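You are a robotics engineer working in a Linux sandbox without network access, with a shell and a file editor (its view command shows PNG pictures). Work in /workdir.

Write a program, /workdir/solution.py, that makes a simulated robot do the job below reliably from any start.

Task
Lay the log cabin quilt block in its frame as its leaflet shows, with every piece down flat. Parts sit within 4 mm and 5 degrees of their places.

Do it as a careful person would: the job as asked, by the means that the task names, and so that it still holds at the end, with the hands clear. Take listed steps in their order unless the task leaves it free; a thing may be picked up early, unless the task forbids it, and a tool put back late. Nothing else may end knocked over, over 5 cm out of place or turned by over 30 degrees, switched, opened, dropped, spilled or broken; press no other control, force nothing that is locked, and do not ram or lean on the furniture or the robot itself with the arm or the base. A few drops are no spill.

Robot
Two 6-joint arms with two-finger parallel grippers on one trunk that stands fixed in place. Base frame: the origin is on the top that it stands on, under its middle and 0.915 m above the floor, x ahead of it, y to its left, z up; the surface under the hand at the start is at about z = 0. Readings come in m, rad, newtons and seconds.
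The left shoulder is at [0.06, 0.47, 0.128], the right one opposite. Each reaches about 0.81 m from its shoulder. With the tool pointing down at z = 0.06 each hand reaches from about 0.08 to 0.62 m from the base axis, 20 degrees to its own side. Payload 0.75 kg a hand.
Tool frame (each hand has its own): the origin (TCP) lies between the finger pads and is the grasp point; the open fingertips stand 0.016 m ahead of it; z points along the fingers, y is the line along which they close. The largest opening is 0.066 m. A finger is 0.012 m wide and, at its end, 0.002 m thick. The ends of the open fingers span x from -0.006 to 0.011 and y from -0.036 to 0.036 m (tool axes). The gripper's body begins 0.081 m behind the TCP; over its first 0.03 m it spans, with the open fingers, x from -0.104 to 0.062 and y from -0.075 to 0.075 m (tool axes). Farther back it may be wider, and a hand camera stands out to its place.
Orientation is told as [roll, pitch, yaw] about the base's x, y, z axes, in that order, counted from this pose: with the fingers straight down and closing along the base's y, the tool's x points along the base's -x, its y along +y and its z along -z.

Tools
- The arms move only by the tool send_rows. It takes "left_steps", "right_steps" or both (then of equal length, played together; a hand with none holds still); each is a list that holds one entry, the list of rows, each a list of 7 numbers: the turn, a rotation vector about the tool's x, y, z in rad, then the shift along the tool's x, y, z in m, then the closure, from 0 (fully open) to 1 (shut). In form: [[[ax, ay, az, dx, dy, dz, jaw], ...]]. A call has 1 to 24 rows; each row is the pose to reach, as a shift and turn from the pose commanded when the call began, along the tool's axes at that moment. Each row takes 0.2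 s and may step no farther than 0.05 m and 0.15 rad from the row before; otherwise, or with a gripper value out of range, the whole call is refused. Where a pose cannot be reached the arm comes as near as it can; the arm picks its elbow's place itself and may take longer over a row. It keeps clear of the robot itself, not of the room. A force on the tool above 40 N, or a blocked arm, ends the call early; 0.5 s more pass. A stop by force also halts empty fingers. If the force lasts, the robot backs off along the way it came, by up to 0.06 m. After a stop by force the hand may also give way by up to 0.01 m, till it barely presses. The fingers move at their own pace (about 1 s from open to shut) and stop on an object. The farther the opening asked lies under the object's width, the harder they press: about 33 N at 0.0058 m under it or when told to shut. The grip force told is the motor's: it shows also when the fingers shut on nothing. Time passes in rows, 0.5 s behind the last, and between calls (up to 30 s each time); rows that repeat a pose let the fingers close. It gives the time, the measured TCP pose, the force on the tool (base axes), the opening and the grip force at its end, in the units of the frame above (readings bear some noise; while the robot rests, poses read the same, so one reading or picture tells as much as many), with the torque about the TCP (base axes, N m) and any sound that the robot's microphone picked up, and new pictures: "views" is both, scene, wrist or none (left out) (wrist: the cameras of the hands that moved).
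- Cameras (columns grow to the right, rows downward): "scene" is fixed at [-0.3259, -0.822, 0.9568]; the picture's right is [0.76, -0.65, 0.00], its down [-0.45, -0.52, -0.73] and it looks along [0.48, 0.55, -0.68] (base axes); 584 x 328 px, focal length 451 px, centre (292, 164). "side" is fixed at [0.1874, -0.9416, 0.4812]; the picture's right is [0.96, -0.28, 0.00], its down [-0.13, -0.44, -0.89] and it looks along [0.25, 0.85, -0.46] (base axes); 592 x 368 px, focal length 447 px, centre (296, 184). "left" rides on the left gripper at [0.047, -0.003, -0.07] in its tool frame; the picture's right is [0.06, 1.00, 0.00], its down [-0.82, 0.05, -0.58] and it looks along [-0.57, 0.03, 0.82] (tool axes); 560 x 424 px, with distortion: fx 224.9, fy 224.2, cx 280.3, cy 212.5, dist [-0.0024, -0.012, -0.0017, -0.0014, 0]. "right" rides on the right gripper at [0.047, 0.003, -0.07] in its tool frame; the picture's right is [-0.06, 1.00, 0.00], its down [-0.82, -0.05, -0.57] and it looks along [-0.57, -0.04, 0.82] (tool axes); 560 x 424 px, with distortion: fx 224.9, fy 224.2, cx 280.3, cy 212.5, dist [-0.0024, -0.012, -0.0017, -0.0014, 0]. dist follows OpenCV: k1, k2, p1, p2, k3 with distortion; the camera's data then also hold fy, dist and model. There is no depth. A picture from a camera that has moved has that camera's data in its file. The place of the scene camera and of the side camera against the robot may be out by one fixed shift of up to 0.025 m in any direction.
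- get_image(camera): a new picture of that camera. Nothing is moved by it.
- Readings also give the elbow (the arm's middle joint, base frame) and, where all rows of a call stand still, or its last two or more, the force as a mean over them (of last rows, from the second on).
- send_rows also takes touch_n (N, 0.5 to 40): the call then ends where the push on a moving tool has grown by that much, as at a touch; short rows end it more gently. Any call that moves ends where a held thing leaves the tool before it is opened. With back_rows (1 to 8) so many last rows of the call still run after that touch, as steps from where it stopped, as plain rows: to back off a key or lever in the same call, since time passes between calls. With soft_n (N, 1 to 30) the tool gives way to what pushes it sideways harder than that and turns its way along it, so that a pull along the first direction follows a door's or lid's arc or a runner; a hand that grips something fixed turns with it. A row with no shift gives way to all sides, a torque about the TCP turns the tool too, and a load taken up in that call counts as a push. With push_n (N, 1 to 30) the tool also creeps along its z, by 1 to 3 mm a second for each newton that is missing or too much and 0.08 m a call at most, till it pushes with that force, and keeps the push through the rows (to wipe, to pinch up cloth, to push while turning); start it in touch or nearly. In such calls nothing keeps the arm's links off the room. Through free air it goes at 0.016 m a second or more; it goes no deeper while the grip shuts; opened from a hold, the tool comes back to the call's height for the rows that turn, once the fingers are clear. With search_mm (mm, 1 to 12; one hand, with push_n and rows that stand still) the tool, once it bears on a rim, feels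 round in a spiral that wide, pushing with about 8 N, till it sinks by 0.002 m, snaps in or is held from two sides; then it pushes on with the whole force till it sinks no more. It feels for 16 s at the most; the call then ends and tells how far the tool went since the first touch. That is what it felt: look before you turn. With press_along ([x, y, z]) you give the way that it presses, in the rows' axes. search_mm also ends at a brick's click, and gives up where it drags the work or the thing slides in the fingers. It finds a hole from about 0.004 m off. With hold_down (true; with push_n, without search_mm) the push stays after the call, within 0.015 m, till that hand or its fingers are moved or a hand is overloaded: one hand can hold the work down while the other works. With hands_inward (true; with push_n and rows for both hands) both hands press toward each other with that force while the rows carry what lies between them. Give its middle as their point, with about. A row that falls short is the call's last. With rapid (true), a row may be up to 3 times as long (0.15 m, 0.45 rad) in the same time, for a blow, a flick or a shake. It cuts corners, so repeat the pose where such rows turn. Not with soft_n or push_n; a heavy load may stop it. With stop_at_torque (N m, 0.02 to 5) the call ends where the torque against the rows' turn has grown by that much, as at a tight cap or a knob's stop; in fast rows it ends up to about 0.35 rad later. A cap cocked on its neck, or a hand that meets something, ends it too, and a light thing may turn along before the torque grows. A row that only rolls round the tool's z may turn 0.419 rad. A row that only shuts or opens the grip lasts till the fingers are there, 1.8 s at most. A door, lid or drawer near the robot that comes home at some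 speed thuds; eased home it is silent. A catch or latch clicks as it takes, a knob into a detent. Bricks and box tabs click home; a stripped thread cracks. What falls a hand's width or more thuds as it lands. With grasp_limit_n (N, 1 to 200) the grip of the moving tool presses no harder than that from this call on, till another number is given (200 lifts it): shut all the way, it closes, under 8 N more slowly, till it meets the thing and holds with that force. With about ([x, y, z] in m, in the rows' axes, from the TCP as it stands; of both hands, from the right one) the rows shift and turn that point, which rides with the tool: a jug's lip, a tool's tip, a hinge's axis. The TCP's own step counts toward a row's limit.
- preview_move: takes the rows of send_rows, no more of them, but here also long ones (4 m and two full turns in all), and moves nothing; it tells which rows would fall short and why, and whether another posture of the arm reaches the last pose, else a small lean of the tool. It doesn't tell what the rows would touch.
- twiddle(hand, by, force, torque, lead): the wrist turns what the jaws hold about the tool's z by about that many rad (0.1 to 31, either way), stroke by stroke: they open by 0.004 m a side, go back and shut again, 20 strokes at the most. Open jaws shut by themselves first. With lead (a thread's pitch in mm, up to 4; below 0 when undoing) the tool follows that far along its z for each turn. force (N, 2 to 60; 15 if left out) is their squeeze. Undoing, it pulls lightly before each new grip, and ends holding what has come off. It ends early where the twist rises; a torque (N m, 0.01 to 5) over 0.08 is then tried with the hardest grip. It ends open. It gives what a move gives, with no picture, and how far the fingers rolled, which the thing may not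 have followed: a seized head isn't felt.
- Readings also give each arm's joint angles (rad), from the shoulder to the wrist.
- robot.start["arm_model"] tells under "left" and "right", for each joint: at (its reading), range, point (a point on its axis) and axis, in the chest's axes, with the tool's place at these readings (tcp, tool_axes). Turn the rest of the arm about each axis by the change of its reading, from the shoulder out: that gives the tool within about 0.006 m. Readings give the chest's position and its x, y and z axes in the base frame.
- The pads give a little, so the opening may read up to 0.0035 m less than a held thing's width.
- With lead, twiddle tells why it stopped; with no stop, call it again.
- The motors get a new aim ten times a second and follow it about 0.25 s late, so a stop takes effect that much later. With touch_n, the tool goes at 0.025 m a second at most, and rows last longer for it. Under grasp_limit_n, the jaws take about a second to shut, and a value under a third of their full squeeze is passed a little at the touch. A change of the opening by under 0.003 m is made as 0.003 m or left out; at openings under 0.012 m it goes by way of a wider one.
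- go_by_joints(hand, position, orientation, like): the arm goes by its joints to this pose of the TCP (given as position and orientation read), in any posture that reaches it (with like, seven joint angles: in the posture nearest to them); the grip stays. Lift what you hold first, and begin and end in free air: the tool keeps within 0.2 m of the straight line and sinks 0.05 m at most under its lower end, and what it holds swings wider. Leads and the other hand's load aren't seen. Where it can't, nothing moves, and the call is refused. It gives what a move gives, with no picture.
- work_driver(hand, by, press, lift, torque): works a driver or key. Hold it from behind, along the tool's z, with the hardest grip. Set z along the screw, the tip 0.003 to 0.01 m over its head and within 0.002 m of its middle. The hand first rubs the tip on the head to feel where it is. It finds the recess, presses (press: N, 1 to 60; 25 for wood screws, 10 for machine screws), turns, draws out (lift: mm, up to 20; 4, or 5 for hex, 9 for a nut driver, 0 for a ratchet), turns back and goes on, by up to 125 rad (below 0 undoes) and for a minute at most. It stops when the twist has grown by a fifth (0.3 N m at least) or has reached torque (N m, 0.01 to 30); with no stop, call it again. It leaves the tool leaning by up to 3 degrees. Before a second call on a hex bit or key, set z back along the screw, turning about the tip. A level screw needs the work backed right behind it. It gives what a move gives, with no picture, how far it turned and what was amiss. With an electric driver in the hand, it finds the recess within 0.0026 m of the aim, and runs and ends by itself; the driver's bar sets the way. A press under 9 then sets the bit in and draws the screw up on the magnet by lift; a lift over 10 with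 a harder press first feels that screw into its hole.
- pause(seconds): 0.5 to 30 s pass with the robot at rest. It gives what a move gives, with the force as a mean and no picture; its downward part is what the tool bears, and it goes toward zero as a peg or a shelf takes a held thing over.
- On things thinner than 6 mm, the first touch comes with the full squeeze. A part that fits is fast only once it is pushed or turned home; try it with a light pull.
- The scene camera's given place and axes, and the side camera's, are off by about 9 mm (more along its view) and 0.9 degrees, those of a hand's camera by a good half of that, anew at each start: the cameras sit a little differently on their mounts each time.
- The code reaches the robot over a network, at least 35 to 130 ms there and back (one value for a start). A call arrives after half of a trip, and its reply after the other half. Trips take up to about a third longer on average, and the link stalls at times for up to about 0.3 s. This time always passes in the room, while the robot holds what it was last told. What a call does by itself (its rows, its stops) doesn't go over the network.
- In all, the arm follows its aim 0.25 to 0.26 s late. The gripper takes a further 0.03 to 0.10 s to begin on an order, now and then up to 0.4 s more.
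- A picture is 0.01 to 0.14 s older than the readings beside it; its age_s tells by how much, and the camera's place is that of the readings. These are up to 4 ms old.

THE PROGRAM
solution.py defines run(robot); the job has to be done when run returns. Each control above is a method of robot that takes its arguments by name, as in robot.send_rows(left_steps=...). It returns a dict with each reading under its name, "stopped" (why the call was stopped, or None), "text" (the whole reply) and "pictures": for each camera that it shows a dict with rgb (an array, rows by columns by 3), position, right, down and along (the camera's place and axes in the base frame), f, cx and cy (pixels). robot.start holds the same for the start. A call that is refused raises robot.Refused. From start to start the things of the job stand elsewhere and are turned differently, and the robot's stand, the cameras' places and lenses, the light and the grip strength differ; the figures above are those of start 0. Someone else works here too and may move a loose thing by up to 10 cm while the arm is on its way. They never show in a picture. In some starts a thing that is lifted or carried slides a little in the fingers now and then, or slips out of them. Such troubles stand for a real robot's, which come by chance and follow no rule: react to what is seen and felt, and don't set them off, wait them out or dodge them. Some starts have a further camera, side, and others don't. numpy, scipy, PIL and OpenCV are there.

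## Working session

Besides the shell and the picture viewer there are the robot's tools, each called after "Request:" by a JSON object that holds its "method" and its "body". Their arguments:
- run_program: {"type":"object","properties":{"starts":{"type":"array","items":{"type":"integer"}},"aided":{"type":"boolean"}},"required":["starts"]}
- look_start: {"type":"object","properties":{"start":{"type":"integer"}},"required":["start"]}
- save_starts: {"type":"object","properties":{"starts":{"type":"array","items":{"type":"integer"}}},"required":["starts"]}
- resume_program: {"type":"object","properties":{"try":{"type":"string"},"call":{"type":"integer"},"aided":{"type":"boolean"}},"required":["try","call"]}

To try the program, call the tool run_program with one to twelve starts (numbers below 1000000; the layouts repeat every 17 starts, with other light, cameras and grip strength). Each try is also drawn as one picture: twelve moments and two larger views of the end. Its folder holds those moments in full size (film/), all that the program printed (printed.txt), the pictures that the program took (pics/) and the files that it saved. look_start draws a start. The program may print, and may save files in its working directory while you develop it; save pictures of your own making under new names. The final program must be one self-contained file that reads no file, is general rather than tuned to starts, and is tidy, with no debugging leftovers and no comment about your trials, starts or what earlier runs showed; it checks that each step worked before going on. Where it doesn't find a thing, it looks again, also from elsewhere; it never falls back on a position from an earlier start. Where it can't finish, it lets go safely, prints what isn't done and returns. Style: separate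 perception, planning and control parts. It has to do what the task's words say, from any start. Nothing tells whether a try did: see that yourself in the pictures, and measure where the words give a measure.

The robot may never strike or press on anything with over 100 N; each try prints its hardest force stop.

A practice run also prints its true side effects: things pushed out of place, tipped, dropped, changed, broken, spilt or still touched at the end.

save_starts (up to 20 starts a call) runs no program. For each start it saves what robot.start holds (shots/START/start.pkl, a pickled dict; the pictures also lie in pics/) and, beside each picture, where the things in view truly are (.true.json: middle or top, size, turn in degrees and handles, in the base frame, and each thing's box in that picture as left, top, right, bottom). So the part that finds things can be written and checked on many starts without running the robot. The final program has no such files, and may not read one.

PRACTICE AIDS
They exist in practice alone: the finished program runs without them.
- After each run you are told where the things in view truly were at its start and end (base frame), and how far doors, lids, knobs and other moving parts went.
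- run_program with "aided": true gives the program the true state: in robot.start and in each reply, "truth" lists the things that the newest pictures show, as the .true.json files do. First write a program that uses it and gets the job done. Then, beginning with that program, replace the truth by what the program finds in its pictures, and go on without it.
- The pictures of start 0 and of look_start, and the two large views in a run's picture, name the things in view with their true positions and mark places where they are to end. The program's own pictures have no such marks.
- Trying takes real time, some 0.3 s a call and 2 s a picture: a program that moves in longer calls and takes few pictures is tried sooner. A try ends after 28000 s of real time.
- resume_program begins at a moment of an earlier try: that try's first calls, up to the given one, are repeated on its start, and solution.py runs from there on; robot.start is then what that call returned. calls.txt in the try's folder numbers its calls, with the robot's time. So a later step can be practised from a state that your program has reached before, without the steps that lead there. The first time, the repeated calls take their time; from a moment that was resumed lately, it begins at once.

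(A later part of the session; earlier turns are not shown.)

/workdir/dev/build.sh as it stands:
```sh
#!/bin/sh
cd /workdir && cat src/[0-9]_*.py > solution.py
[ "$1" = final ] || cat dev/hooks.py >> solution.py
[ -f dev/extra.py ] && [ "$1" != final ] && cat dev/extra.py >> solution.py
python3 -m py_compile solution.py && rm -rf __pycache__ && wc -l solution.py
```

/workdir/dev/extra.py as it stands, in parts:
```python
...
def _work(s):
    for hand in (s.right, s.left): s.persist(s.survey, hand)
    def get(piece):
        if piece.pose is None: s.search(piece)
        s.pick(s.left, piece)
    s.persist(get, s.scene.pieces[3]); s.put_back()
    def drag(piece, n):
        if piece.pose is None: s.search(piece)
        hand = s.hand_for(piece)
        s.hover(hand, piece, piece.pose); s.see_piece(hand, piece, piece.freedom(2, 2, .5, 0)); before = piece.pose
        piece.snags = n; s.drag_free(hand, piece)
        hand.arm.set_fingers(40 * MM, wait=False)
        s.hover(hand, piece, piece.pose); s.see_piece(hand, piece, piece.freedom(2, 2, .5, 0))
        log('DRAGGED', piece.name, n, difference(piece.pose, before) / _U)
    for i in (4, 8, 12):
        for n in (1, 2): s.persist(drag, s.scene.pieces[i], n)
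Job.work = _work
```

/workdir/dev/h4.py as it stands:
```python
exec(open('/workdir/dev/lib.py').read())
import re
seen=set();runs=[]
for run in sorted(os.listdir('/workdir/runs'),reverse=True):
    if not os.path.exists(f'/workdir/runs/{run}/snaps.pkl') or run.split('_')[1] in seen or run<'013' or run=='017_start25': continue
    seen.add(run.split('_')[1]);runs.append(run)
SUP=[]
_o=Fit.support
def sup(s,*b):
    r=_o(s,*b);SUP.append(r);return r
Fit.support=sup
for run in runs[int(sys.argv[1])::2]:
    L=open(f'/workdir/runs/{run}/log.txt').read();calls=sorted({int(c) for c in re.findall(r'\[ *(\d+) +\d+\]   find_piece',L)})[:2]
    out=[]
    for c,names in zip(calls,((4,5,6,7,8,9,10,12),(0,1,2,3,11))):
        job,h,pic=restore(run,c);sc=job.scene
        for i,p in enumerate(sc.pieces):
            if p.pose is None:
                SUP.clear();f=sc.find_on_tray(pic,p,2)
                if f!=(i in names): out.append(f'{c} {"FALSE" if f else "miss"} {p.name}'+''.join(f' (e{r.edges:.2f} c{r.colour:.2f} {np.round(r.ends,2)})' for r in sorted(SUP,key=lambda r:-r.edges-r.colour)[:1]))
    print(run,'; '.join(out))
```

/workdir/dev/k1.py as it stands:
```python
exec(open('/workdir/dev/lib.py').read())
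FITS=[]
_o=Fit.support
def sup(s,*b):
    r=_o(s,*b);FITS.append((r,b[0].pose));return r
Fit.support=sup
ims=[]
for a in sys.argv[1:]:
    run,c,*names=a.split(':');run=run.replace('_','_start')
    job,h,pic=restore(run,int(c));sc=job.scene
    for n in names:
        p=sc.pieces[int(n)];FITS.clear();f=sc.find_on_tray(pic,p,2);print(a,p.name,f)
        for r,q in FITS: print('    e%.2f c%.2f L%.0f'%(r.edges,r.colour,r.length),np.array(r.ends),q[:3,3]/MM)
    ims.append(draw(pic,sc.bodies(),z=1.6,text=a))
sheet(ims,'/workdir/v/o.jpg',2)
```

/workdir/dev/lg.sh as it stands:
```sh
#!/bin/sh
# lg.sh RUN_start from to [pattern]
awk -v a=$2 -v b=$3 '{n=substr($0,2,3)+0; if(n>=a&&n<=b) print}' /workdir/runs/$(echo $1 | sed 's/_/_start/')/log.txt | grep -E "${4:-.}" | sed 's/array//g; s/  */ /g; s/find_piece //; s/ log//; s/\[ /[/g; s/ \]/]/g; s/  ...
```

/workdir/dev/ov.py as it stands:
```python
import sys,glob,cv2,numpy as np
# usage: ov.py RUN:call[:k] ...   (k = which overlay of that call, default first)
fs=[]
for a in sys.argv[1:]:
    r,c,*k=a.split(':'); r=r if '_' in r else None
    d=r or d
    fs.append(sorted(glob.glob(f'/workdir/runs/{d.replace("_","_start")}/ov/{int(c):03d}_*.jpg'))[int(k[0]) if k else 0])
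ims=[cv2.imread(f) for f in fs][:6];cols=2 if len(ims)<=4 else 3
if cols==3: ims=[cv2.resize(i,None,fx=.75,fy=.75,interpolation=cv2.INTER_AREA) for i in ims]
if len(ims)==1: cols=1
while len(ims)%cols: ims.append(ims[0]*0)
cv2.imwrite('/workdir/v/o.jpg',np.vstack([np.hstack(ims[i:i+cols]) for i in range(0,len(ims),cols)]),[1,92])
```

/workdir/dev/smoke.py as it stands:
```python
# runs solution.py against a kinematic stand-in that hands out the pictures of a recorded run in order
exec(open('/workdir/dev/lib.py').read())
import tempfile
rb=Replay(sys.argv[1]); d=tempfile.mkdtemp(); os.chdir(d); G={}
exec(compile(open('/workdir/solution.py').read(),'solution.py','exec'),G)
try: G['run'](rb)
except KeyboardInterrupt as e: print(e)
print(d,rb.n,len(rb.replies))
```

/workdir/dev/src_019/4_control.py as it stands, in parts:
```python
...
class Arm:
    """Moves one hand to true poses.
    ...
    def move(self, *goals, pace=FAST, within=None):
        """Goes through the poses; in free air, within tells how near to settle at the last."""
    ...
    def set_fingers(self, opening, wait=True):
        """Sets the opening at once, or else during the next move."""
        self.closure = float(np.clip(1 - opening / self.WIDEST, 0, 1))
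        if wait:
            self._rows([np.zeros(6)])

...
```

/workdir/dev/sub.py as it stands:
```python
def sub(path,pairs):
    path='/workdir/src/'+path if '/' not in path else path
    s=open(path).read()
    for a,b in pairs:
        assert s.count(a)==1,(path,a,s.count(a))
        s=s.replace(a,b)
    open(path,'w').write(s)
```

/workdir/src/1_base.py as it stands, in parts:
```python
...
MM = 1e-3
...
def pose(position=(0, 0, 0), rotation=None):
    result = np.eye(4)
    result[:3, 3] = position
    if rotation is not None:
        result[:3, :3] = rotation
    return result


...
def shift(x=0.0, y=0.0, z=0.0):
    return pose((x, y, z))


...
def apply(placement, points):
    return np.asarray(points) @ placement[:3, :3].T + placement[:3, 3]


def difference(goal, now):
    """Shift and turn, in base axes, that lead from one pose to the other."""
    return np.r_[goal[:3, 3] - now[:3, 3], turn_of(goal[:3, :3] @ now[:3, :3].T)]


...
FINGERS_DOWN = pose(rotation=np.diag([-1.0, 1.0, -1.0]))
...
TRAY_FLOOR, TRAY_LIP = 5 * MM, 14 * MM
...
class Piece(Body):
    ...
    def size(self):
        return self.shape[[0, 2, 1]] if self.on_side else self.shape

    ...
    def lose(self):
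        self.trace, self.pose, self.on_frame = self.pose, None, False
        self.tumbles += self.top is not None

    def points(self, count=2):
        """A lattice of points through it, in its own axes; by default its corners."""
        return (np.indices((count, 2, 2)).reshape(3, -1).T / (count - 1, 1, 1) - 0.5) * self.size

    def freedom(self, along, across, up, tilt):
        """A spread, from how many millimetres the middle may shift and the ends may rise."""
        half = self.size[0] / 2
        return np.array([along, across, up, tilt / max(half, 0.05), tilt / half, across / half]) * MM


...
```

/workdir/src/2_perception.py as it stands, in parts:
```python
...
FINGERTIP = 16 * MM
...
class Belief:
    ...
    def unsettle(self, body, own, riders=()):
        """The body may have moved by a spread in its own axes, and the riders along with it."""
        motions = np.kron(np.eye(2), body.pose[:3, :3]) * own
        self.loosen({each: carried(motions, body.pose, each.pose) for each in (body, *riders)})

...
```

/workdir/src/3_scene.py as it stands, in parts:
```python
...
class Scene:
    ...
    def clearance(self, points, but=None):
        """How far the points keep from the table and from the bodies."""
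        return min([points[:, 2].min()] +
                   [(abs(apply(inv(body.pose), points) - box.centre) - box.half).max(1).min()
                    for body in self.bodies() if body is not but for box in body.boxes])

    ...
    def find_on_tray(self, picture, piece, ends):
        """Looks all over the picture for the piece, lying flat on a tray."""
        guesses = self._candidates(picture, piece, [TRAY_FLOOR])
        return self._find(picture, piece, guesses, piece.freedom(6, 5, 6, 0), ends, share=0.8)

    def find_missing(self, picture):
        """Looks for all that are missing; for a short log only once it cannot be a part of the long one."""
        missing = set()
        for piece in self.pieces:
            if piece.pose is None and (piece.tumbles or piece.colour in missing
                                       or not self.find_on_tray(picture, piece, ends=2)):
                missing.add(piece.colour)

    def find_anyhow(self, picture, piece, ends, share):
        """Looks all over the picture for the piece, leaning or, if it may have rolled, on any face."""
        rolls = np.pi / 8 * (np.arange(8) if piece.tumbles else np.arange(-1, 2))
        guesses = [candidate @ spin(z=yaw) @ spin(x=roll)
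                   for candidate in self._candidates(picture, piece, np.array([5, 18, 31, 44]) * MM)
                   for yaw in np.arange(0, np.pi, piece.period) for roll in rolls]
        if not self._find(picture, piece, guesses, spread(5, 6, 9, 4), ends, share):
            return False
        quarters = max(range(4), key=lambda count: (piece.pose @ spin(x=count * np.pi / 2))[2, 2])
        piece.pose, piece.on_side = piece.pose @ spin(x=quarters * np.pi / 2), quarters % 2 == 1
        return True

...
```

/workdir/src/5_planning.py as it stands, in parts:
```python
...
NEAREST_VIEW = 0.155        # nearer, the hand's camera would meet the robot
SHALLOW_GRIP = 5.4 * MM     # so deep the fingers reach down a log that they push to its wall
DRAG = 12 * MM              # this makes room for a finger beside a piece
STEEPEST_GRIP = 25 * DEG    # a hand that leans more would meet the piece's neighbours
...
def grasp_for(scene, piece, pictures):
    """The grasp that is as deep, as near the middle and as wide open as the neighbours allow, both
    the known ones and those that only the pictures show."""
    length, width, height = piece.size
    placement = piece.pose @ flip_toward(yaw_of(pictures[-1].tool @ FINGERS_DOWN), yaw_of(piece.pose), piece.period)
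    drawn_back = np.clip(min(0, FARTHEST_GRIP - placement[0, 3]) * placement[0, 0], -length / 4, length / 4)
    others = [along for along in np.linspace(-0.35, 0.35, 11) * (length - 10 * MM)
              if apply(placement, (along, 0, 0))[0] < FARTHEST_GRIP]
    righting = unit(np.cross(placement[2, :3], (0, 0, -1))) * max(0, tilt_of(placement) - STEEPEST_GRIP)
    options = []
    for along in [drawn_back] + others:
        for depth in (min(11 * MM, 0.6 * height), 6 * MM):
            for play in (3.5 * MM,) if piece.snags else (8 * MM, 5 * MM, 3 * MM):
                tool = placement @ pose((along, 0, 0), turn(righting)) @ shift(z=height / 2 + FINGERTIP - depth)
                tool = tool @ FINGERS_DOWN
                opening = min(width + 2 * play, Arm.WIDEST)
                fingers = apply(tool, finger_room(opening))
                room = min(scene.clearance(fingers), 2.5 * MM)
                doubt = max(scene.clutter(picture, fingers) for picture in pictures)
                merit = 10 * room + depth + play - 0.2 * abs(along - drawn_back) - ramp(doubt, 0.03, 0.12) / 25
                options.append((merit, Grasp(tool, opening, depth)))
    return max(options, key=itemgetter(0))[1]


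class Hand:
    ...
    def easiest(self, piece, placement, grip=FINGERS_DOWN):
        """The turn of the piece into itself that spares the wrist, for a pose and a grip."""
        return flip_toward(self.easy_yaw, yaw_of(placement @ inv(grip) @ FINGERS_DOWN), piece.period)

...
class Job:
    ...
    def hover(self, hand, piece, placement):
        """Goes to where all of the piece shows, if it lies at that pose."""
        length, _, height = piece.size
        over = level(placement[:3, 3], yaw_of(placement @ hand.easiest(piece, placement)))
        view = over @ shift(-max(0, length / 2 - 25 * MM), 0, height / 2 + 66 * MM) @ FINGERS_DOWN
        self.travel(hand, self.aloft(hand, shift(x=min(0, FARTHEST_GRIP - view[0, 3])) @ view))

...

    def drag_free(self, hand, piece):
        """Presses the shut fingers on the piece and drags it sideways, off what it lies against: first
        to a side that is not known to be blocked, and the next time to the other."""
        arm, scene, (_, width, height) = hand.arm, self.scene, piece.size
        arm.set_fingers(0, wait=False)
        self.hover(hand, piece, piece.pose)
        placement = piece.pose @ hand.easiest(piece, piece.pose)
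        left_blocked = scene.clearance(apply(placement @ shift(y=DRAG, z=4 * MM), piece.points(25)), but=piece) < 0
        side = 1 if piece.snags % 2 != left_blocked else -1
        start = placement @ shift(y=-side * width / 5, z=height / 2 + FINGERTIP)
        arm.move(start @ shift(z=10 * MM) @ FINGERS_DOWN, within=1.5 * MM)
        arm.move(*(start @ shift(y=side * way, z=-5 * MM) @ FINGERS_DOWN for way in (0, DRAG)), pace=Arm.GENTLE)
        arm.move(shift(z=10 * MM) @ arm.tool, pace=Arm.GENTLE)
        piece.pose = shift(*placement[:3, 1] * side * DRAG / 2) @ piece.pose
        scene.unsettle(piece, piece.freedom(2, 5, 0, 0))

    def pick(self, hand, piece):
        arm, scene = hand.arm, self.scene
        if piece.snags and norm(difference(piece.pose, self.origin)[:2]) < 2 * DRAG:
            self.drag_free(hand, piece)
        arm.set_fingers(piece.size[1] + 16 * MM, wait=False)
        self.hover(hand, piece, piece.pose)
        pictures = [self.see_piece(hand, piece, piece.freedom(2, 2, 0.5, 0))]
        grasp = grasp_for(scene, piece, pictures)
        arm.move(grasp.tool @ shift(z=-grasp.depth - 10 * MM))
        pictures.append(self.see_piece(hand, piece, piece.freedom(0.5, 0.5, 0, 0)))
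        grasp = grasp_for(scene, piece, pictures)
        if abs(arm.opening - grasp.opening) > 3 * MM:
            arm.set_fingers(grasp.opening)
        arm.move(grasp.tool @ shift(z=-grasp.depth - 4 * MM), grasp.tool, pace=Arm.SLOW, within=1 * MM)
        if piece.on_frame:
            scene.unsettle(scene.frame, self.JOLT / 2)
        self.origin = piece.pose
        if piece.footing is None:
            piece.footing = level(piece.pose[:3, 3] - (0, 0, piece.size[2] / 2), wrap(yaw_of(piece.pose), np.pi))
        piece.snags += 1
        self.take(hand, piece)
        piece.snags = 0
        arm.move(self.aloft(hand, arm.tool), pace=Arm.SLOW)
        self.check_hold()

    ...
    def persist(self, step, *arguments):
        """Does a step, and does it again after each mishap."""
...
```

Request:
{"method": "resume_program", "body": {"try": "023_start34", "call": 164}}

```text
start 34: the program ran to its end; ended at 697 s after 197 calls; force stops 5, the hardest at 46 N; side effects: none; picture: runs/024_start34/film.png
truly, at the start (base frame, m): quilt block frame middle [0.255, -0.1, 0.012], turned -1.0 degrees; long blue log middle [0.259, 0.295, 0.013], turned 1.0 degrees; short blue log middle [0.251, 0.114, 0.013], turned 1.0 degrees; long pink log middle [0.272, 0.175, 0.013], turned 1.0 degrees; short pink log middle [0.3, 0.236, 0.013], turned 1.0 degrees; long purple log middle [0.372, -0.479, 0.017], turned 7.0 degrees; short purple log middle [0.255, -0.312, 0.017], turned 7.0 degrees; long yellow log middle [0.367, -0.359, 0.017], turned 7.0 degrees; short yellow log middle [0.256, -0.433, 0.017], turned 7.0 degrees; long green log middle [0.387, -0.417, 0.021], turned 7.0 degrees; short green log middle [0.237, -0.375, 0.021], turned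 7.0 degrees; long cream log middle [0.385, -0.296, 0.021], turned 7.0 degrees; short cream log middle [0.168, 0.233, 0.021], turned 1.0 degrees; red hearth square middle [0.24, -0.495, 0.025], turned 7.0 degrees; long log tray middle [0.261, 0.202, 0.007], turned -89.0 degrees; cocoa packet middle [0.511, -0.034, 0.01], turned -98.0 degrees
truly, at the end (base frame, m): 
Mishap: the short pink log is not in the fingers.
Mishap: the left arm stopped: stopped in row 1 (left hand): the held thing left the tool; the commanded pose is now the measured one.
Mishap: the short pink log is not in the fingers.
Mishap: the right arm stopped: stopped in row 8 (right hand): the force on the tool passed its limit at 44 N (the readings are from after the stop); the commanded pose is now the measured one.
Mishap: the right arm stopped: stopped in row 10 (right hand): the force on the tool passed its limit at 40 N (the readings are from after the stop); the commanded pose is now the measured one.
Mishap: the right arm stopped: stopped in row 9 (right hand): the force on the tool passed its limit at 46 N (the readings are from after the stop); the commanded pose is now the measured one.
Mishap: the right arm stopped: stopped in row 8 (right hand): the force on the tool passed its limit at 44 N (the readings are from after the stop); the commanded pose is now the measured one.
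Mishap: the right arm stopped: stopped in row 10 (right hand): the force on the tool passed its limit at 40 N (the readings are from after the stop); the commanded pose is now the measured one.
Not done, as the right arm stopped: stopped in row 10 (right hand): the force on the tool passed its limit at 40 N (the readings are from after the stop); the commanded pose is now the measured one.  Not laid: long blue log, short blue log, long pink log, short pink log, long purple log, short purple log, long yellow log, short yellow log, long green log, short green log, long cream log, short cream log, red hearth square.
```

```bash
cd /workdir && W=160 dev/lg.sh 024_34 20 200 "" | grep -v "top \[\|REPLY" | head -120
```

```text
[20 346] find_on_tray e2 short cream True (([168.3, 228.8, 21.7]), ([0., 0., 3.3]), 0)
[20 346] SEARCH short pink
[21 350] move l [200. 220. 300.] 0 miss [-0.5 0.6 0.4 0.1 -0. 0.1] calls 1 op 66.0
[22 350] find_anyhow e0 short pink True (([252., 61.6, 18.2]), ([3.2, -4.1, 5.1]), 0)
[23 357] move l [202.5 57.2 91.7] 5 miss [-1.3 0.7 0.1 -0. 0.2 -0.2] calls 1 op 66.0
[24 357] find_on_tray e1 short pink True (([244.6, 54.7, 6.1]), ([0., 0., 3.]), 0)
[24 357] PICK left short pink
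[25 359] move l [194.9 52.1 88.] 3 miss [1. -0.7 0.7 -0.1 -0.1 0.1] calls 1 op 41.0
[27 362] move l [244.1 54.7 39.7] 3 miss [0.8 1. 1.2 -0.2 -0. 0.1] calls 1 op 41.0
[30 366] move l [244. 53.5 20.7] 3 miss [0. -0.6 0. -0.1 -0.1 -0.1] calls 2 op 40.9
[31 372] PRINT Mishap: the short pink is not in the fingers.
[31 372] GIVE_UP_HOLD
[32 373] SEARCH short pink
[33 376] move l [214.2 53.6 180.] 0 miss [-0.2 1.2 -1.8 0.3 0.2 0.1] calls 1 op 65.8
[34 376] find_anyhow e0 short pink True (([244.7, 53., 6.6]), ([0.1, 0.9, 3.3]), 1)
[35 381] move l [195. 50.2 88.] 3 miss [0.8 0.4 0.5 0.1 0.1 0.1] calls 1 op 65.8
[36 381] find_on_tray e1 short pink True (([244.1, 52.7, 6.2]), ([0., 0., 3.1]), 1)
[36 381] PICK left short pink
[36 381] DRAG_FREE left short pink
[37 383] move l [194.5 50.2 88.] 3 miss [1.1 -0.2 -0.5 -0.1 -0.1 0.1] calls 1 op 0.0
[38 385] move l [244.5 48.1 39.7] 3 miss [-0.8 0. 0.6 0. 0.1 0.2] calls 1 op 0.0
[38 385] force [-1.6, 5.8, -2.0]
[39 389] move l [243.8 60.1 24.7] 3 miss [-0.6 -3.4 5.9 -0.9 -0.5 -0.] calls 1 op 0.0
[39 389] force [0.2, -3.7, 3.6]
[40 391] move l [243.2 56.7 40.6] 3 miss [-0.5 0.6 -1.4 0.1 0.1 -0.] calls 1 op 0.0
[40 391] force [0.5, -2.6, 0.7]
[41 394] move l [194.2 56.2 88.] 3 miss [0.5 -0.5 -0. -0.2 -0.2 0.2] calls 1 op 40.0
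[43 397] move l [244.7 52.8 39.6] 3 miss [-1.4 0.2 -0. 0.3 0.1 0.2] calls 1 op 40.0
[50 410] move l [244.4 51.8 20.4] 3 miss [0.4 -1.8 9.2 -0.7 -0.3 0.1] calls 5 op 31.9
[51 412] PRINT Mishap: the left arm stopped: stopped in row 1 (left hand): the held thing left the tool; the commanded pose is now the measured one.
[53 415] GIVE_UP_HOLD
[54 417] SEARCH short pink
[55 419] move l [212.8 52.7 180.] 0 miss [-0.8 -0.2 -1.6 -0. 0.1 0.] calls 1 op 65.6
[56 419] find_on_tray e2 short cream True (([161.5, 223.5, 17.9]), ([0., 0., 3.4]), 0)
[56 419] find_anyhow e0 short pink True (([245.9, 46.3, 5.8]), ([0.4, 0.6, 3.4]), 1)
[57 426] move l [196.2 43.4 88.] 3 miss [0.6 0.8 -1.2 0.3 -0. -0.1] calls 1 op 65.6
[58 426] find_on_tray e1 short pink True (([245.5, 46.6, 6.8]), ([0., 0., 3.3]), 1)
[58 426] PICK left short pink
[58 426] DRAG_FREE left short pink
[59 428] move l [196.1 43.8 88.] 3 miss [-0.1 -0.1 -1.3 0. -0.1 -0.] calls 1 op 0.0
[60 430] move l [245.4 51.5 40.] 3 miss [0.5 -0.4 0.3 -0.2 -0.3 -0.1] calls 1 op 0.0
[60 430] force [0.8, -1.3, 0.0]
[61 434] move l [246.1 39.6 25.] 3 miss [1.1 0.1 5.4 -0.4 -0.2 0.1] calls 1 op 0.0
[61 434] force [-0.4, 2.5, 6.9]
[62 436] move l [247.2 39.6 40.4] 3 miss [0.1 0.1 -1.8 0.1 0.1 -0.] calls 1 op 0.0
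[62 436] force [1.1, -0.8, -0.3]
[63 439] move l [196.4 37.8 88.] 3 miss [0.4 1.2 -0.6 -0.1 -0.1 0.1] calls 1 op 40.0
[65 443] move l [277.4 35.5 40.] 3 miss [1. 0.9 -3.3 0.2 0.1 -0.1] calls 1 op 40.0
[72 455] move l [247.8 31.6 23.7] 3 miss [4. 0.3 7.9 -0.6 -0.4 0.1] calls 5 op 30.1
[73 456] PRINT Mishap: the short pink is not in the fingers.
[73 456] GIVE_UP_HOLD
[74 457] SEARCH short pink
[75 460] move l [215.8 30.3 180.] 0 miss [-1.5 -0.9 -2.9 -0.1 0.1 -0.2] calls 1 op 65.9
[76 460] find_anyhow e0 short pink True (([247.8, 31., 6.6]), ([-0.6, 0.5, 3.9]), 1)
[77 467] move l [198.2 27.5 88.] 4 miss [-1.6 -1.1 -2.5 0.2 -0.1 -0.1] calls 1 op 65.9
[78 467] find_on_tray e1 short pink True (([247.4, 31.2, 6.8]), ([0., 0., 3.7]), 1)
[78 467] PICK left short pink
[78 467] DRAG_FREE left short pink
[79 469] move l [198.2 28.2 88.] 4 miss [0.1 0.7 -1.5 0.3 0.1 0.3] calls 1 op 0.0
[82 475] move l [248. 26.5 39.7] 4 miss [-0.2 -1.1 -0.8 -0.2 0. -0.1] calls 3 op 0.0
[82 475] force [0.4, -1.5, -0.1]
[83 478] move l [247.3 38.5 24.7] 4 miss [1.6 -3.5 6.1 -1.2 -0.6 0.1] calls 1 op 0.0
[83 478] force [0.1, 0.0, 4.3]
[84 480] move l [248.9 35. 40.8] 4 miss [-0. -0.8 -0.7 -0. 0. -0.] calls 1 op 0.0
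[84 480] force [3.3, -4.9, 0.0]
[85 483] move l [197.8 34.2 88.] 4 miss [-1.1 0.5 -0.5 -0.1 0.1 -0.1] calls 1 op 40.0
[87 486] move l [247. 40.2 39.7] 4 miss [-0.8 1.4 -1. 0.3 0.2 -0.1] calls 1 op 40.0
[93 495] move l [276.2 40.8 23.9] 4 miss [-0.9 0.8 -0.9 0.2 0.1 0.] calls 4 op 31.0
[95 499] move l [276. 40.2 86.5] 4 miss [-0.1 0.6 -0.6 0.3 0.2 0.1] calls 1 op 23.4
[95 499] PUT_BACK
[96 501] move l [275.4 40.7 86.3] 4 miss [-1.7 0.7 -2.1 0.3 0.1 -0.2] calls 1 op 23.4
[97 503] move l [275.4 40.7 24.] 4 miss [1.2 -0.5 -0.8 -0.1 0.1 0.2] calls 1 op 23.4
[97 503] LET_GO
[99 509] move l [200. 220. 300.] 0 miss [-1. 1.3 -1.3 0.1 -0. 0.] calls 1 op 36.4
[100 512] move r [324. -488.3 91.3] 7 miss [1.9 -0.7 0.3 0.1 0.1 0.3] calls 1 op 65.5
[101 512] follow long purple True L489 e0.97 c0.98 ends[1.0, 1.0] rel [-0. -0.5 -2.3 -0.1 0.1 0.2] chi 0.7 at [373.7 -481.9 16.] 7.1
[101 512] DRAG_FREE right long purple
[102 514] move r [324.3 -488.1 93.5] 7 miss [1. 0.2 -0.8 0.1 0. -0.] calls 1 op 0.0
[105 519] move r [374.3 -486.8 53.5] 7 miss [0.2 0.1 -0.2 0. -0. 0.2] calls 3 op 0.0
[105 519] force [1.2, -0.2, 0.1]
[106 523] move r [372.8 -474.9 38.5] 7 miss [4. -2.3 5.8 -0.4 -1.2 0.1] calls 1 op 0.0
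[106 523] force [1.9, -3.1, 9.0]
[107 525] move r [376.8 -477.2 54.3] 7 miss [2.1 0.4 -1.4 -0.2 0.1 -0.1] calls 1 op 0.0
[107 525] force [2.8, 0.1, 0.6]
[108 528] move r [323.5 -482.1 93.5] 7 miss [0.7 0.4 -0.9 0.1 0.1 0.2] calls 1 op 40.0
[109 528] DRAGGED long purple 1 [0.4 0.8 -0.1 -0.1 -0.1 -0.]
[110 530] move r [324.7 -487.3 93.4] 7 miss [0.6 0.8 0.5 0.1 -0. 0.2] calls 1 op 40.0
[111 530] DRAG_FREE right long purple
[112 532] move r [324.7 -487. 93.4] 7 miss [1. 0.2 0.4 0.1 -0.1 -0.1] calls 1 op 0.0
[113 534] move r [373.4 -476. 53.4] 7 miss [-0.3 0.3 0.5 0. -0.1 0.1] calls 1 op 0.0
[113 534] force [-3.5, -0.6, -1.1]
[114 538] move r [374.9 -487.9 38.4] 7 miss [4.3 4.5 6. 0.3 -0.7 0.4] calls 1 op 0.0
[114 538] force [1.1, 3.5, 12.6]
[115 540] move r [379.2 -483.4 54.4] 7 miss [1.2 -0. 0.1 -0.2 -0.1 -0.1] calls 1 op 0.0
[115 540] force [2.7, 0.3, 0.5]
[116 543] move r [325.4 -493. 93.4] 7 miss [0.9 0.1 -0.4 -0.1 -0. 0.] calls 1 op 40.0
[117 543] DRAGGED long purple 2 [0.1 -0.2 0.3 0.1 0.1 0.]
[118 547] move r [362.9 -422.1 104.8] 7 miss [-0.2 0.5 0.4 0. 0.1 -0.] calls 1 op 40.0
[119 547] follow long green True L390 e0.94 c0.97 ends[0.86, 1.0] rel [-1.8 1.6 2.6 -0. -0.1 0.] chi 1.1 at [389.1 -420.3 20.8] 7.0
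[119 547] DRAG_FREE right long green
[120 548] move r [364.5 -423.3 102.3] 7 miss [0.9 0.6 1.2 0.1 -0.4 0.1] calls 1 op 0.0
[121 550] move r [389.7 -425.2 62.3] 7 miss [0.1 0.8 0.7 0. -0.1 0.3] calls 1 op 0.0
[121 550] force [-3.0, 0.0, -1.9]
[122 554] move r [388.2 -413.3 47.3] 7 miss [4.5 -3.9 6. -0.3 -0.9 -0.1] calls 1 op 0.0
[122 554] force [-1.5, -3.7, 7.3]
[123 556] move r [392.7 -417.2 63.3] 7 miss [1.6 0.3 0.4 -0.1 -0.1 -0.1] calls 1 op 0.0
[123 556] force [0.3, 0.1, -0.8]
[124 559] move r [363.8 -417.3 102.3] 7 miss [0.5 0.4 -1. 0.1 -0.1 -0.] calls 1 op 40.0
[125 559] DRAGGED long green 1 [1. 1.3 -0.3 -0.2 0. 0.1]
[126 561] move r [365.5 -422. 102.] 7 miss [0.7 0.9 -0.7 -0.2 -0.1 0.2] calls 1 op 40.0
[127 561] DRAG_FREE right long green
[128 563] move r [365.5 -422.2 102.1] 7 miss [0.5 1. -0.7 -0.1 -0.1 0.1] calls 1 op 0.0
[129 565] move r [389.5 -413.9 62.1] 7 miss [1.1 1.1 0.1 0.1 -0.2 0.2] calls 1 op 0.0
[129 565] force [-2.2, -1.3, -0.7]
[130 568] move r [391. -425.9 47.2] 7 miss [2.6 4.4 5.9 0.4 -1. 0.4] calls 1 op 0.0
[130 568] force [-1.0, 2.8, 9.1]
[131 571] move r [393.6 -421.5 63.2] 8 miss [0.3 0.1 -0.6 -0. -0. -0.] calls 1 op 0.0
[131 571] force [-1.4, 0.5, -1.6]
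[132 573] move r [366.3 -428.1 102.2] 7 miss [1.4 0.3 -0.7 -0.1 -0.1 0.1] calls 1 op 40.0
[133 573] DRAGGED long green 2 [0.4 -0.8 -0.1 -0.1 -0. -0.1]
```

```bash
cd /workdir && W=200 dev/lg.sh 024_34 133 160 "" | grep -v "top \[" | head -40; python3 dev/ov.py 024_34:44 :66 :88 :135
```

```text
[133 573] DRAGGED long green 2 [0.4 -0.8 -0.1 -0.1 -0. -0.1]
[134 576] move r [241. -498.9 109.8] 7 miss [0.6 0.5 -0.1 0.1 0.1 -0.] calls 1 op 40.0
[135 576] follow red hearth square True L396 e0.99 c0.94 ends[0.9, 0.91] rel [-0.6 -2. 1.4 0. 0.1 0.3] chi 0.8 at [241.6 -497.2 23.2] 6.9
[135 576] DRAG_FREE right red hearth square
[136 578] move r [241.6 -497.2 108.7] 7 miss [0.5 -0.4 0.1 -0.1 -0.1 -0.2] calls 1 op 0.0
[137 580] move r [242.8 -507. 68.7] 7 miss [0.4 -0.6 -0.4 0. 0.1 0.1] calls 1 op 0.0
[137 580] force [0.3, -0.8, -0.8]
[138 584] move r [241.4 -495.1 53.7] 7 miss [3.7 -3.8 5.8 -0.9 -1.2 0.3] calls 1 op 0.0
[138 584] force [-2.1, -5.1, 16.7]
[139 586] move r [245.1 -498.8 69.6] 7 miss [0.6 -0.1 -0.4 -0.1 -0. -0.2] calls 1 op 0.0
[139 586] force [0.1, -1.3, -0.4]
[140 588] move r [240.9 -491.2 108.7] 7 miss [0.2 1.1 -0.1 -0.1 0.1 -0.2] calls 1 op 40.0
[141 588] DRAGGED red hearth square 1 [1. 0.3 -0.3 -0.1 -0.3 0.3]
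[142 591] move r [242.6 -496.8 108.5] 7 miss [0.6 0.4 0.5 -0.1 -0.3 0.1] calls 1 op 40.0
[143 591] DRAG_FREE right red hearth square
[144 593] move r [242.5 -496.8 108.6] 7 miss [0.1 0.7 0.1 0. 0. -0.2] calls 1 op 0.0
[147 598] move r [241.2 -486.8 68.6] 7 miss [0.7 0.3 -0.1 -0.1 0.1 0.1] calls 3 op 0.0
[147 598] force [0.3, -0.1, -0.9]
[148 600] REPLY stopped in row 8 (right hand): the force on the tool passed its limit at 44 N (the readings are from after the stop); the commanded pose is now the measured one ['t: 599.9', "right joi
[148 600] PRINT Mishap: the right arm stopped: stopped in row 8 (right hand): the force on the tool passed its limit at 44 N (the readings are from after the stop); the commanded pose is now the measu
[150 603] SEARCH red hearth square
[151 606] move r [212.5 -496.8 180.] 0 miss [-1.4 -0.9 -0.6 0.1 0.3 -0.3] calls 1 op 66.0
[152 606] find_anyhow e0 red hearth square True (([242.6, -495.6, 23.5]), ([1.4, -0.4, 7.4]), 1)
[153 612] move r [242.6 -495.6 109.] 7 miss [-0.5 0.6 -0.6 0. 0.1 -0.1] calls 1 op 66.0
[154 612] find_on_tray e1 red hearth square True (([243., -496.7, 22.8]), ([0., 0., -82.9]), 1)
[155 616] move r [243. -496.7 108.5] 7 miss [1. -0.1 0.2 -0.2 -0.3 0.] calls 1 op 66.0
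[156 616] DRAG_FREE right red hearth square
[157 618] move r [242.8 -496.6 108.5] 7 miss [-1.5 0. -1.1 0.1 0.2 -0.4] calls 1 op 0.0
[158 619] move r [241.3 -486.7 68.5] 7 miss [-1. 0.3 0.5 -0. -0.1 -0.1] calls 1 op 0.0
[158 619] force [0.4, -0.1, -0.9]
[159 622] REPLY stopped in row 10 (right hand): the force on the tool passed its limit at 40 N (the readings are from after the stop); the commanded pose is now the measured one ['t: 621.8', "right jo
[159 622] PRINT Mishap: the right arm stopped: stopped in row 10 (right hand): the force on the tool passed its limit at 40 N (the readings are from after the stop); the commanded pose is now the meas
```

View /workdir/v/o.jpg

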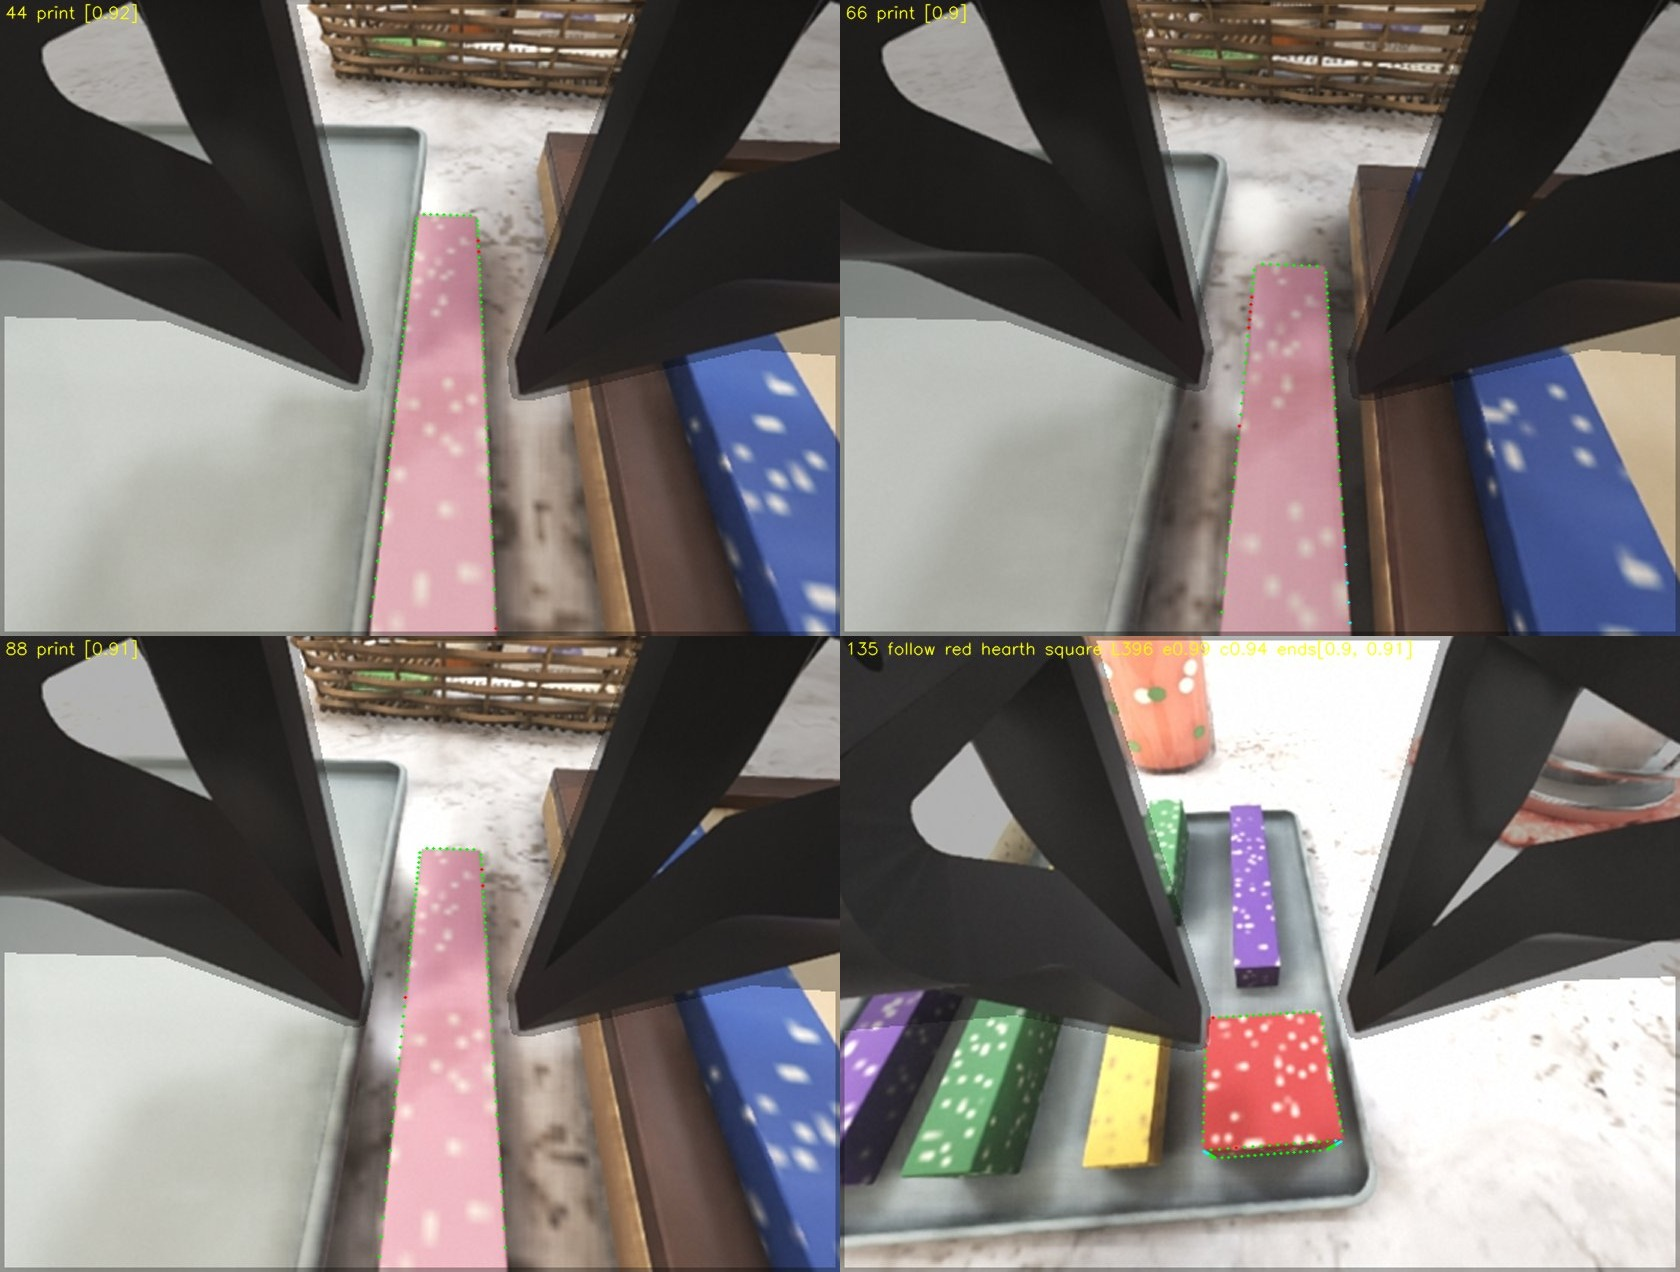

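```bash
cd /workdir && export OMP_NUM_THREADS=1 && python3 - <<'EOF'
exec(open('/workdir/dev/sub.py').read())
import re
s=open('/workdir/src/5_planning.py').read()
a=s.index('    def drag_free');b=s.index('    def pick(')
s=s[:a]+'''    def drag_free(self, hand, piece):
        """Presses the shut fingers on the piece and drags it sideways, off what it lies against:
        toward the frame if there is room, and the next time the other way."""
        arm, scene, (_, width, height) = hand.arm, self.scene, piece.size
        arm.set_fingers(0, wait=False)
        self.hover(hand, piece, piece.pose)
        placement = piece.pose @ hand.easiest(piece, piece.pose)
        side = np.copysign(1, apply(inv(placement), scene.frame.pose[:3, 3])[1])
        room = scene.clearance(apply(placement @ shift(y=side * DRAG, z=height / 2), piece.points(25)), but=piece)
        if (room > 0) != piece.snags % 2:
            side = -side
        start = placement @ shift(y=-side * width / 5, z=height / 2 + FINGERTIP)
        arm.move(start @ shift(z=10 * MM) @ FINGERS_DOWN, within=1.5 * MM)
        arm.move(*(start @ shift(y=side * way, z=-4 * MM) @ FINGERS_DOWN for way in (0, DRAG)), pace=Arm.GENTLE)
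        arm.move(shift(z=10 * MM) @ arm.tool, pace=Arm.GENTLE)
        piece.pose = shift(*placement[:3, 1] * side * DRAG * 0.7) @ piece.pose
        scene.unsettle(piece, piece.freedom(2, 4, 0, 0))

'''+s[b:]
open('/workdir/src/5_planning.py','w').write(s)
sub('5_planning.py',[('''        if piece.snags and norm(difference(piece.pose, self.origin)[:2]) < 2 * DRAG:
''','''        too_low = piece.pose[2, 3] + piece.size[2] / 2 < TRAY_LIP + 3.5 * MM     # to be taken above a tray's lip
        if too_low and piece.snags and norm(difference(piece.pose, self.origin)[:2]) < 2 * DRAG:
'''),
('DRAG = 12 * MM','DRAG = 10 * MM'),
('''        for depth in (min(11 * MM, 0.6 * height), 6 * MM):
            for play in (3.5 * MM,) if piece.snags else (8 * MM, 5 * MM, 3 * MM):
''','''        for depth in depths:
            for play in plays:
'''),
('''    options = []
    for along in [drawn_back]''','''    depths, plays = (min(11 * MM, 0.6 * height), 6 * MM), (8 * MM, 5 * MM, 3 * MM)
    if piece.snags:         # something unknown, such as a tray's lip, is close by
        depths, plays = [SHALLOW_GRIP], [3.5 * MM]
    options = []
    for along in [drawn_back]'''),
('''so deep the fingers reach down a log that they push to its wall''','''so deep the fingers reach down a log beside a wall'''),
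])
s=open('/workdir/dev/extra_drag.py').read()
s=s.replace("    for i in (4, 8, 12):\n        for n in (1, 2): s.persist(drag, s.scene.pieces[i], n)\n","")
open('/workdir/dev/extra_drag.py','w').write(s)
EOF
cp dev/extra_drag.py dev/extra.py; dev/build.sh
```

```text
2042 solution.py
```

Request:
{"method": "resume_program", "body": {"try": "023_start34", "call": 164}}

```text
start 34: the program ran to its end; ended at 411 s after 54 calls; force stops 0; side effects: none; picture: runs/025_start34/film.png
truly, at the start (base frame, m): quilt block frame middle [0.255, -0.1, 0.012], turned -1.0 degrees; long blue log middle [0.259, 0.295, 0.013], turned 1.0 degrees; short blue log middle [0.251, 0.114, 0.013], turned 1.0 degrees; long pink log middle [0.272, 0.175, 0.013], turned 1.0 degrees; short pink log middle [0.3, 0.236, 0.013], turned 1.0 degrees; long purple log middle [0.372, -0.479, 0.017], turned 7.0 degrees; short purple log middle [0.255, -0.312, 0.017], turned 7.0 degrees; long yellow log middle [0.367, -0.359, 0.017], turned 7.0 degrees; short yellow log middle [0.256, -0.433, 0.017], turned 7.0 degrees; long green log middle [0.387, -0.417, 0.021], turned 7.0 degrees; short green log middle [0.237, -0.375, 0.021], turned 7.0 degrees; long cream log middle [0.385, -0.296, 0.021], turned 7.0 degrees; short cream log middle [0.168, 0.233, 0.021], turned 1.0 degrees; red hearth square middle [0.24, -0.495, 0.025], turned 7.0 degrees; long log tray middle [0.261, 0.202, 0.007], turned -89.0 degrees; cocoa packet middle [0.511, -0.034, 0.01], turned -98.0 degrees
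truly, at the end (base frame, m): quilt block frame middle [0.255, -0.101, 0.012], turned -1.0 degrees; long blue log middle [0.258, -0.012, 0.024], turned -1.0 degrees; short blue log middle [0.167, -0.111, 0.024], turned 89.0 degrees; long pink log middle [0.266, -0.189, 0.024], turned -1.0 degrees; short pink log middle [0.247, 0.044, 0.008], turned 2.0 degrees; long purple log middle [0.372, -0.479, 0.017], turned 7.0 degrees; short purple log middle [0.255, -0.312, 0.017], turned 7.0 degrees; long yellow log middle [0.367, -0.359, 0.017], turned 7.0 degrees; short yellow log middle [0.256, -0.433, 0.017], turned 7.0 degrees; long green log middle [0.387, -0.417, 0.021], turned 7.0 degrees; short green log middle [0.237, -0.375, 0.021], turned 7.0 degrees; long cream log middle [0.385, -0.296, 0.021], turned 7.0 degrees; short cream log middle [0.168, 0.229, 0.021], turned 1.0 degrees; red hearth square middle [0.24, -0.495, 0.025], turned 7.0 degrees; long log tray middle [0.261, 0.198, 0.007], turned -89.0 degrees; short log tray middle [0.319, -0.398, 0.007], turned -83.0 degrees
Mishap: the short pink log is not in the fingers.
The quilt block is laid.
```

```bash
cd /workdir && W=160 dev/lg.sh 025_34 28 200 "" | grep -v "top \[\|REPLY" | head -50
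```

```text
[29 362] move l [244.3 53.5 21.1] 3 miss [-0.2 -0.1 0.3 -0. -0.1 -0.2] calls 1 op 41.0
[30 367] PRINT Mishap: the short pink is not in the fingers.
[30 367] GIVE_UP_HOLD
[31 368] SEARCH short pink
[32 371] move l [214.3 53.9 180.] 0 miss [-0.8 1.3 -1.5 0.3 0. 0.3] calls 1 op 65.8
[33 371] find_on_tray e2 long blue True (([261.7, -15.5, 20.4]), ([0., 0., 0.6]), 'frame', '', 0)
[33 371] find_anyhow e0 short pink True (([244.6, 53.2, 7.6]), ([4., 1.3, 2.8]), 1)
[34 377] move l [194.9 50.8 88.] 3 miss [0.8 -0.6 0.5 -0.2 0. 0.1] calls 1 op 65.8
[35 377] find_on_tray e1 short pink True (([244.6, 53., 6.5]), ([0., 0., 3.]), 1)
[35 377] PICK left short pink
[35 377] DRAG_FREE left short pink
[36 379] move l [195.1 50.6 88.] 3 miss [0.3 1.1 -0.1 0.3 0.2 0.1] calls 1 op 0.0
[38 383] move l [244.5 58.2 40.] 3 miss [-0.2 0.6 -0.3 0.2 0.2 -0.1] calls 2 op 0.0
[38 383] force [-0.2, 0.7, -0.7]
[39 387] move l [245. 48.2 26.] 3 miss [0.4 0.4 4.9 -0.4 -0.2 -0.] calls 1 op 0.0
[39 387] force [-1.0, 5.9, -0.2]
[40 389] move l [245.4 48.6 40.9] 3 miss [-0.2 0.4 -1.3 -0. 0. -0.] calls 1 op 0.0
[40 389] force [2.0, -5.1, 0.0]
[41 391] move l [195.5 43.6 88.] 3 miss [0.4 -0.5 -1.1 -0. -0.2 -0.1] calls 1 op 40.0
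[43 394] move l [265.6 44.3 40.] 3 miss [-1. 0.3 -0.7 0.3 0. 0.1] calls 1 op 40.0
[46 397] move l [246. 41.4 24.5] 3 miss [0.7 -0.3 0.1 -0.1 -0.1 0.] calls 1 op 31.0
[48 402] move l [246.5 41.4 87.8] 3 miss [-0.1 2.2 -1.6 0.3 0.1 0.1] calls 1 op 23.4
[48 402] PUT_BACK
[49 403] move l [246.7 41.5 87.8] 3 miss [-1.5 1.4 -1.7 0.3 0.2 -0.1] calls 1 op 23.4
[50 406] move l [246.7 41.5 25.6] 3 miss [0.4 -0.6 0.7 0. 0.1 0.1] calls 1 op 23.4
[50 406] LET_GO
[51 407] PRINT The quilt block is laid.
[52 411] move l [200. 220. 300.] 0 miss [2. 0.2 -2.3 0.1 0.1 0.1] calls 1 op 36.4
[52 411] cpu 20
```

```bash
cd /workdir && export OMP_NUM_THREADS=1 && (python3 dev/h4.py 0 > /tmp/h40.txt 2>&1 & python3 dev/h4.py 1 > /tmp/h41.txt 2>&1; wait); cat /tmp/h40.txt /tmp/h41.txt | cut -c1-200 | grep -i "miss\|false\|Error" ; python3 dev/k1.py 023_25:11:4:5; : > dev/extra.py; dev/build.sh; python3 dev/smoke.py 022_start31 | tail -3; cat dev/sum.py
```

```text
023_start34 11 miss long purple log (e0.91 c0.99 [0.25 1.  ]); 11 miss long cream log (e0.98 c1.00 [0.25 1.  ])
023_start25 11 miss long purple log (e0.94 c0.99 [0.25 1.  ])
022_start32 11 miss long cream log (e0.88 c1.00 [0.25 1.  ]); 19 miss long blue log (e0.94 c1.00 [1.])
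017_start28 11 miss long green log (e0.90 c0.99 [0.25 1.  ])
017_start26 11 miss long purple log (e0.85 c0.83 [0. 1.]); 19 miss short blue log (e0.95 c1.00 [0.75])
017_start15 11 miss long cream log (e0.38 c0.98 [0.66 0.25])
016_start24 11 miss long cream log (e0.98 c0.99 [0.25 1.  ])
016_start16 19 miss long blue log (e0.93 c1.00 [1.])
016_start12 19 miss short blue log (e0.94 c1.00 [1.])
015_start9 11 miss long purple log (e0.94 c0.99 [1.]); 19 miss short blue log (e0.94 c1.00 [0.75])
015_start3 11 miss long purple log (e0.87 c0.98 [1.]); 19 miss long blue log (e0.96 c1.00 [1.])
014_start10 11 miss long cream log (e0.39 c0.91 [0.24 0.53])
023_start37 11 miss long cream log (e0.93 c1.00 [0.25 1.  ]); 11 miss red hearth square (e0.69 c0.92 [0.93 0.82])
023_start33 11 miss long purple log (e0.95 c0.99 [0.25 1.  ])
023_start22 11 miss long cream log (e0.95 c0.99 [0.25 1.  ]); 11 miss red hearth square; 19 miss short blue log (e0.96 c1.00 [0.74])
017_start29 11 miss long purple log (e0.92 c0.99 [1.]); 19 miss short blue log (e0.94 c1.00 [1.])
017_start14 11 miss long cream log (e0.95 c0.96 [0.23 1.  ])
016_start20 11 miss long cream log (e0.97 c0.99 [0.25 1.  ]); 11 miss red hearth square (e0.79 c0.86 [0.79 0.6 ])
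016_start17 11 miss long purple log (e0.91 c0.99 [0.25 1.  ]); 11 miss red hearth square (e0.79 c0.96 [0.24 0.95])
016_start11 11 miss long green log (e0.88 c1.00 [0.25 1.  ])
015_start8 11 miss long purple log (e0.95 c0.99 [0.25 1.  ])
015_start1 11 miss long purple log (e0.89 c0.99 [0.25 1.  ]); 11 miss long cream log (e0.84 c0.90 [0.22 1.  ])
023_25:11:4:5 long purple log False
    e0.94 c0.99 L282 [0.25 1.  ] [ 382.171 -472.676   15.401]
    e0.76 c0.76 L378 [0.999 0.   ] [ 234.141 -323.032   11.312]
023_25:11:4:5 short purple log True
    e0.87 c1.00 L308 [0.999 1.   ] [ 245.148 -320.66    14.461]
    e0.93 c0.99 L249 [0.25 1.  ] [ 370.432 -476.176   14.258]
    e0.89 c1.00 L236 [1.    0.375] [ 396.774 -468.007   17.594]
2014 solution.py
diverged at 33
/tmp/tmp6snipl6l 33 213
import re,sys,glob
# one line per insertion: outward gaps after each stage and at the check
for run in sys.argv[1:]:
  for f in sorted(glob.glob(f'/workdir/runs/{run}*/log.txt')):
    print('==',f.split('/')[-2]); cur=''
    for l in open(f):
        t=re.sub(r'\s+',' ',l[11:]).strip().replace('[ ','[').replace(' ]',']')
        if t.startswith(('INSERT','HAND_ON')):
            if cur: print(cur)
            cur=l[1:4].strip()+' '+t[0]+' '+' '.join(t.split()[1:]).replace(' log','').replace('right','r').replace('left','l')+':'; m=[]
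        elif t.startswith('MISFIT') and cur and not cur.endswith('.'):
            a=re.findall(r'-?\d+\.\d*',t); cur+=f' o{a[1]},{a[2]}'+(f' a{a[0]} u{a[3]},{a[4]} .' if '| ' in cur[-22:] or cur.endswith('|') else '')
        elif t.startswith('CHECK') and not cur.endswith('.'): cur+=' |'
        elif t.startswith('PRINT') and cur: cur+=' !'+t[-14:]
    print(cur)
```

```bash
cd /workdir && export OMP_NUM_THREADS=1 && python3 - <<'EOF'
exec(open('/workdir/dev/sub.py').read())
s=open('/workdir/src/3_scene.py').read()
a=s.index('    def find_missing');b=s.index('    def find_anyhow')
s=s[:a]+'''    def find_missing(self, picture):
        """Looks for all that are missing.  What may be a part of a missing longer log is only a trace."""
        missing = set()
        for piece in self.pieces:
            if piece.pose is None:
                if piece.tumbles or not self.find_on_tray(picture, piece, ends=2):
                    missing.add(piece.colour)
                elif piece.colour in missing:
                    piece.lose()

'''+s[b:]
open('/workdir/src/3_scene.py','w').write(s)
EOF
dev/build.sh; python3 dev/smoke.py 023_start37 | tail -3
```

```text
2016 solution.py
Mishap: the long blue log is not where it was.
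diverged at 171
/tmp/tmpwxfx3c7o 171 550
```

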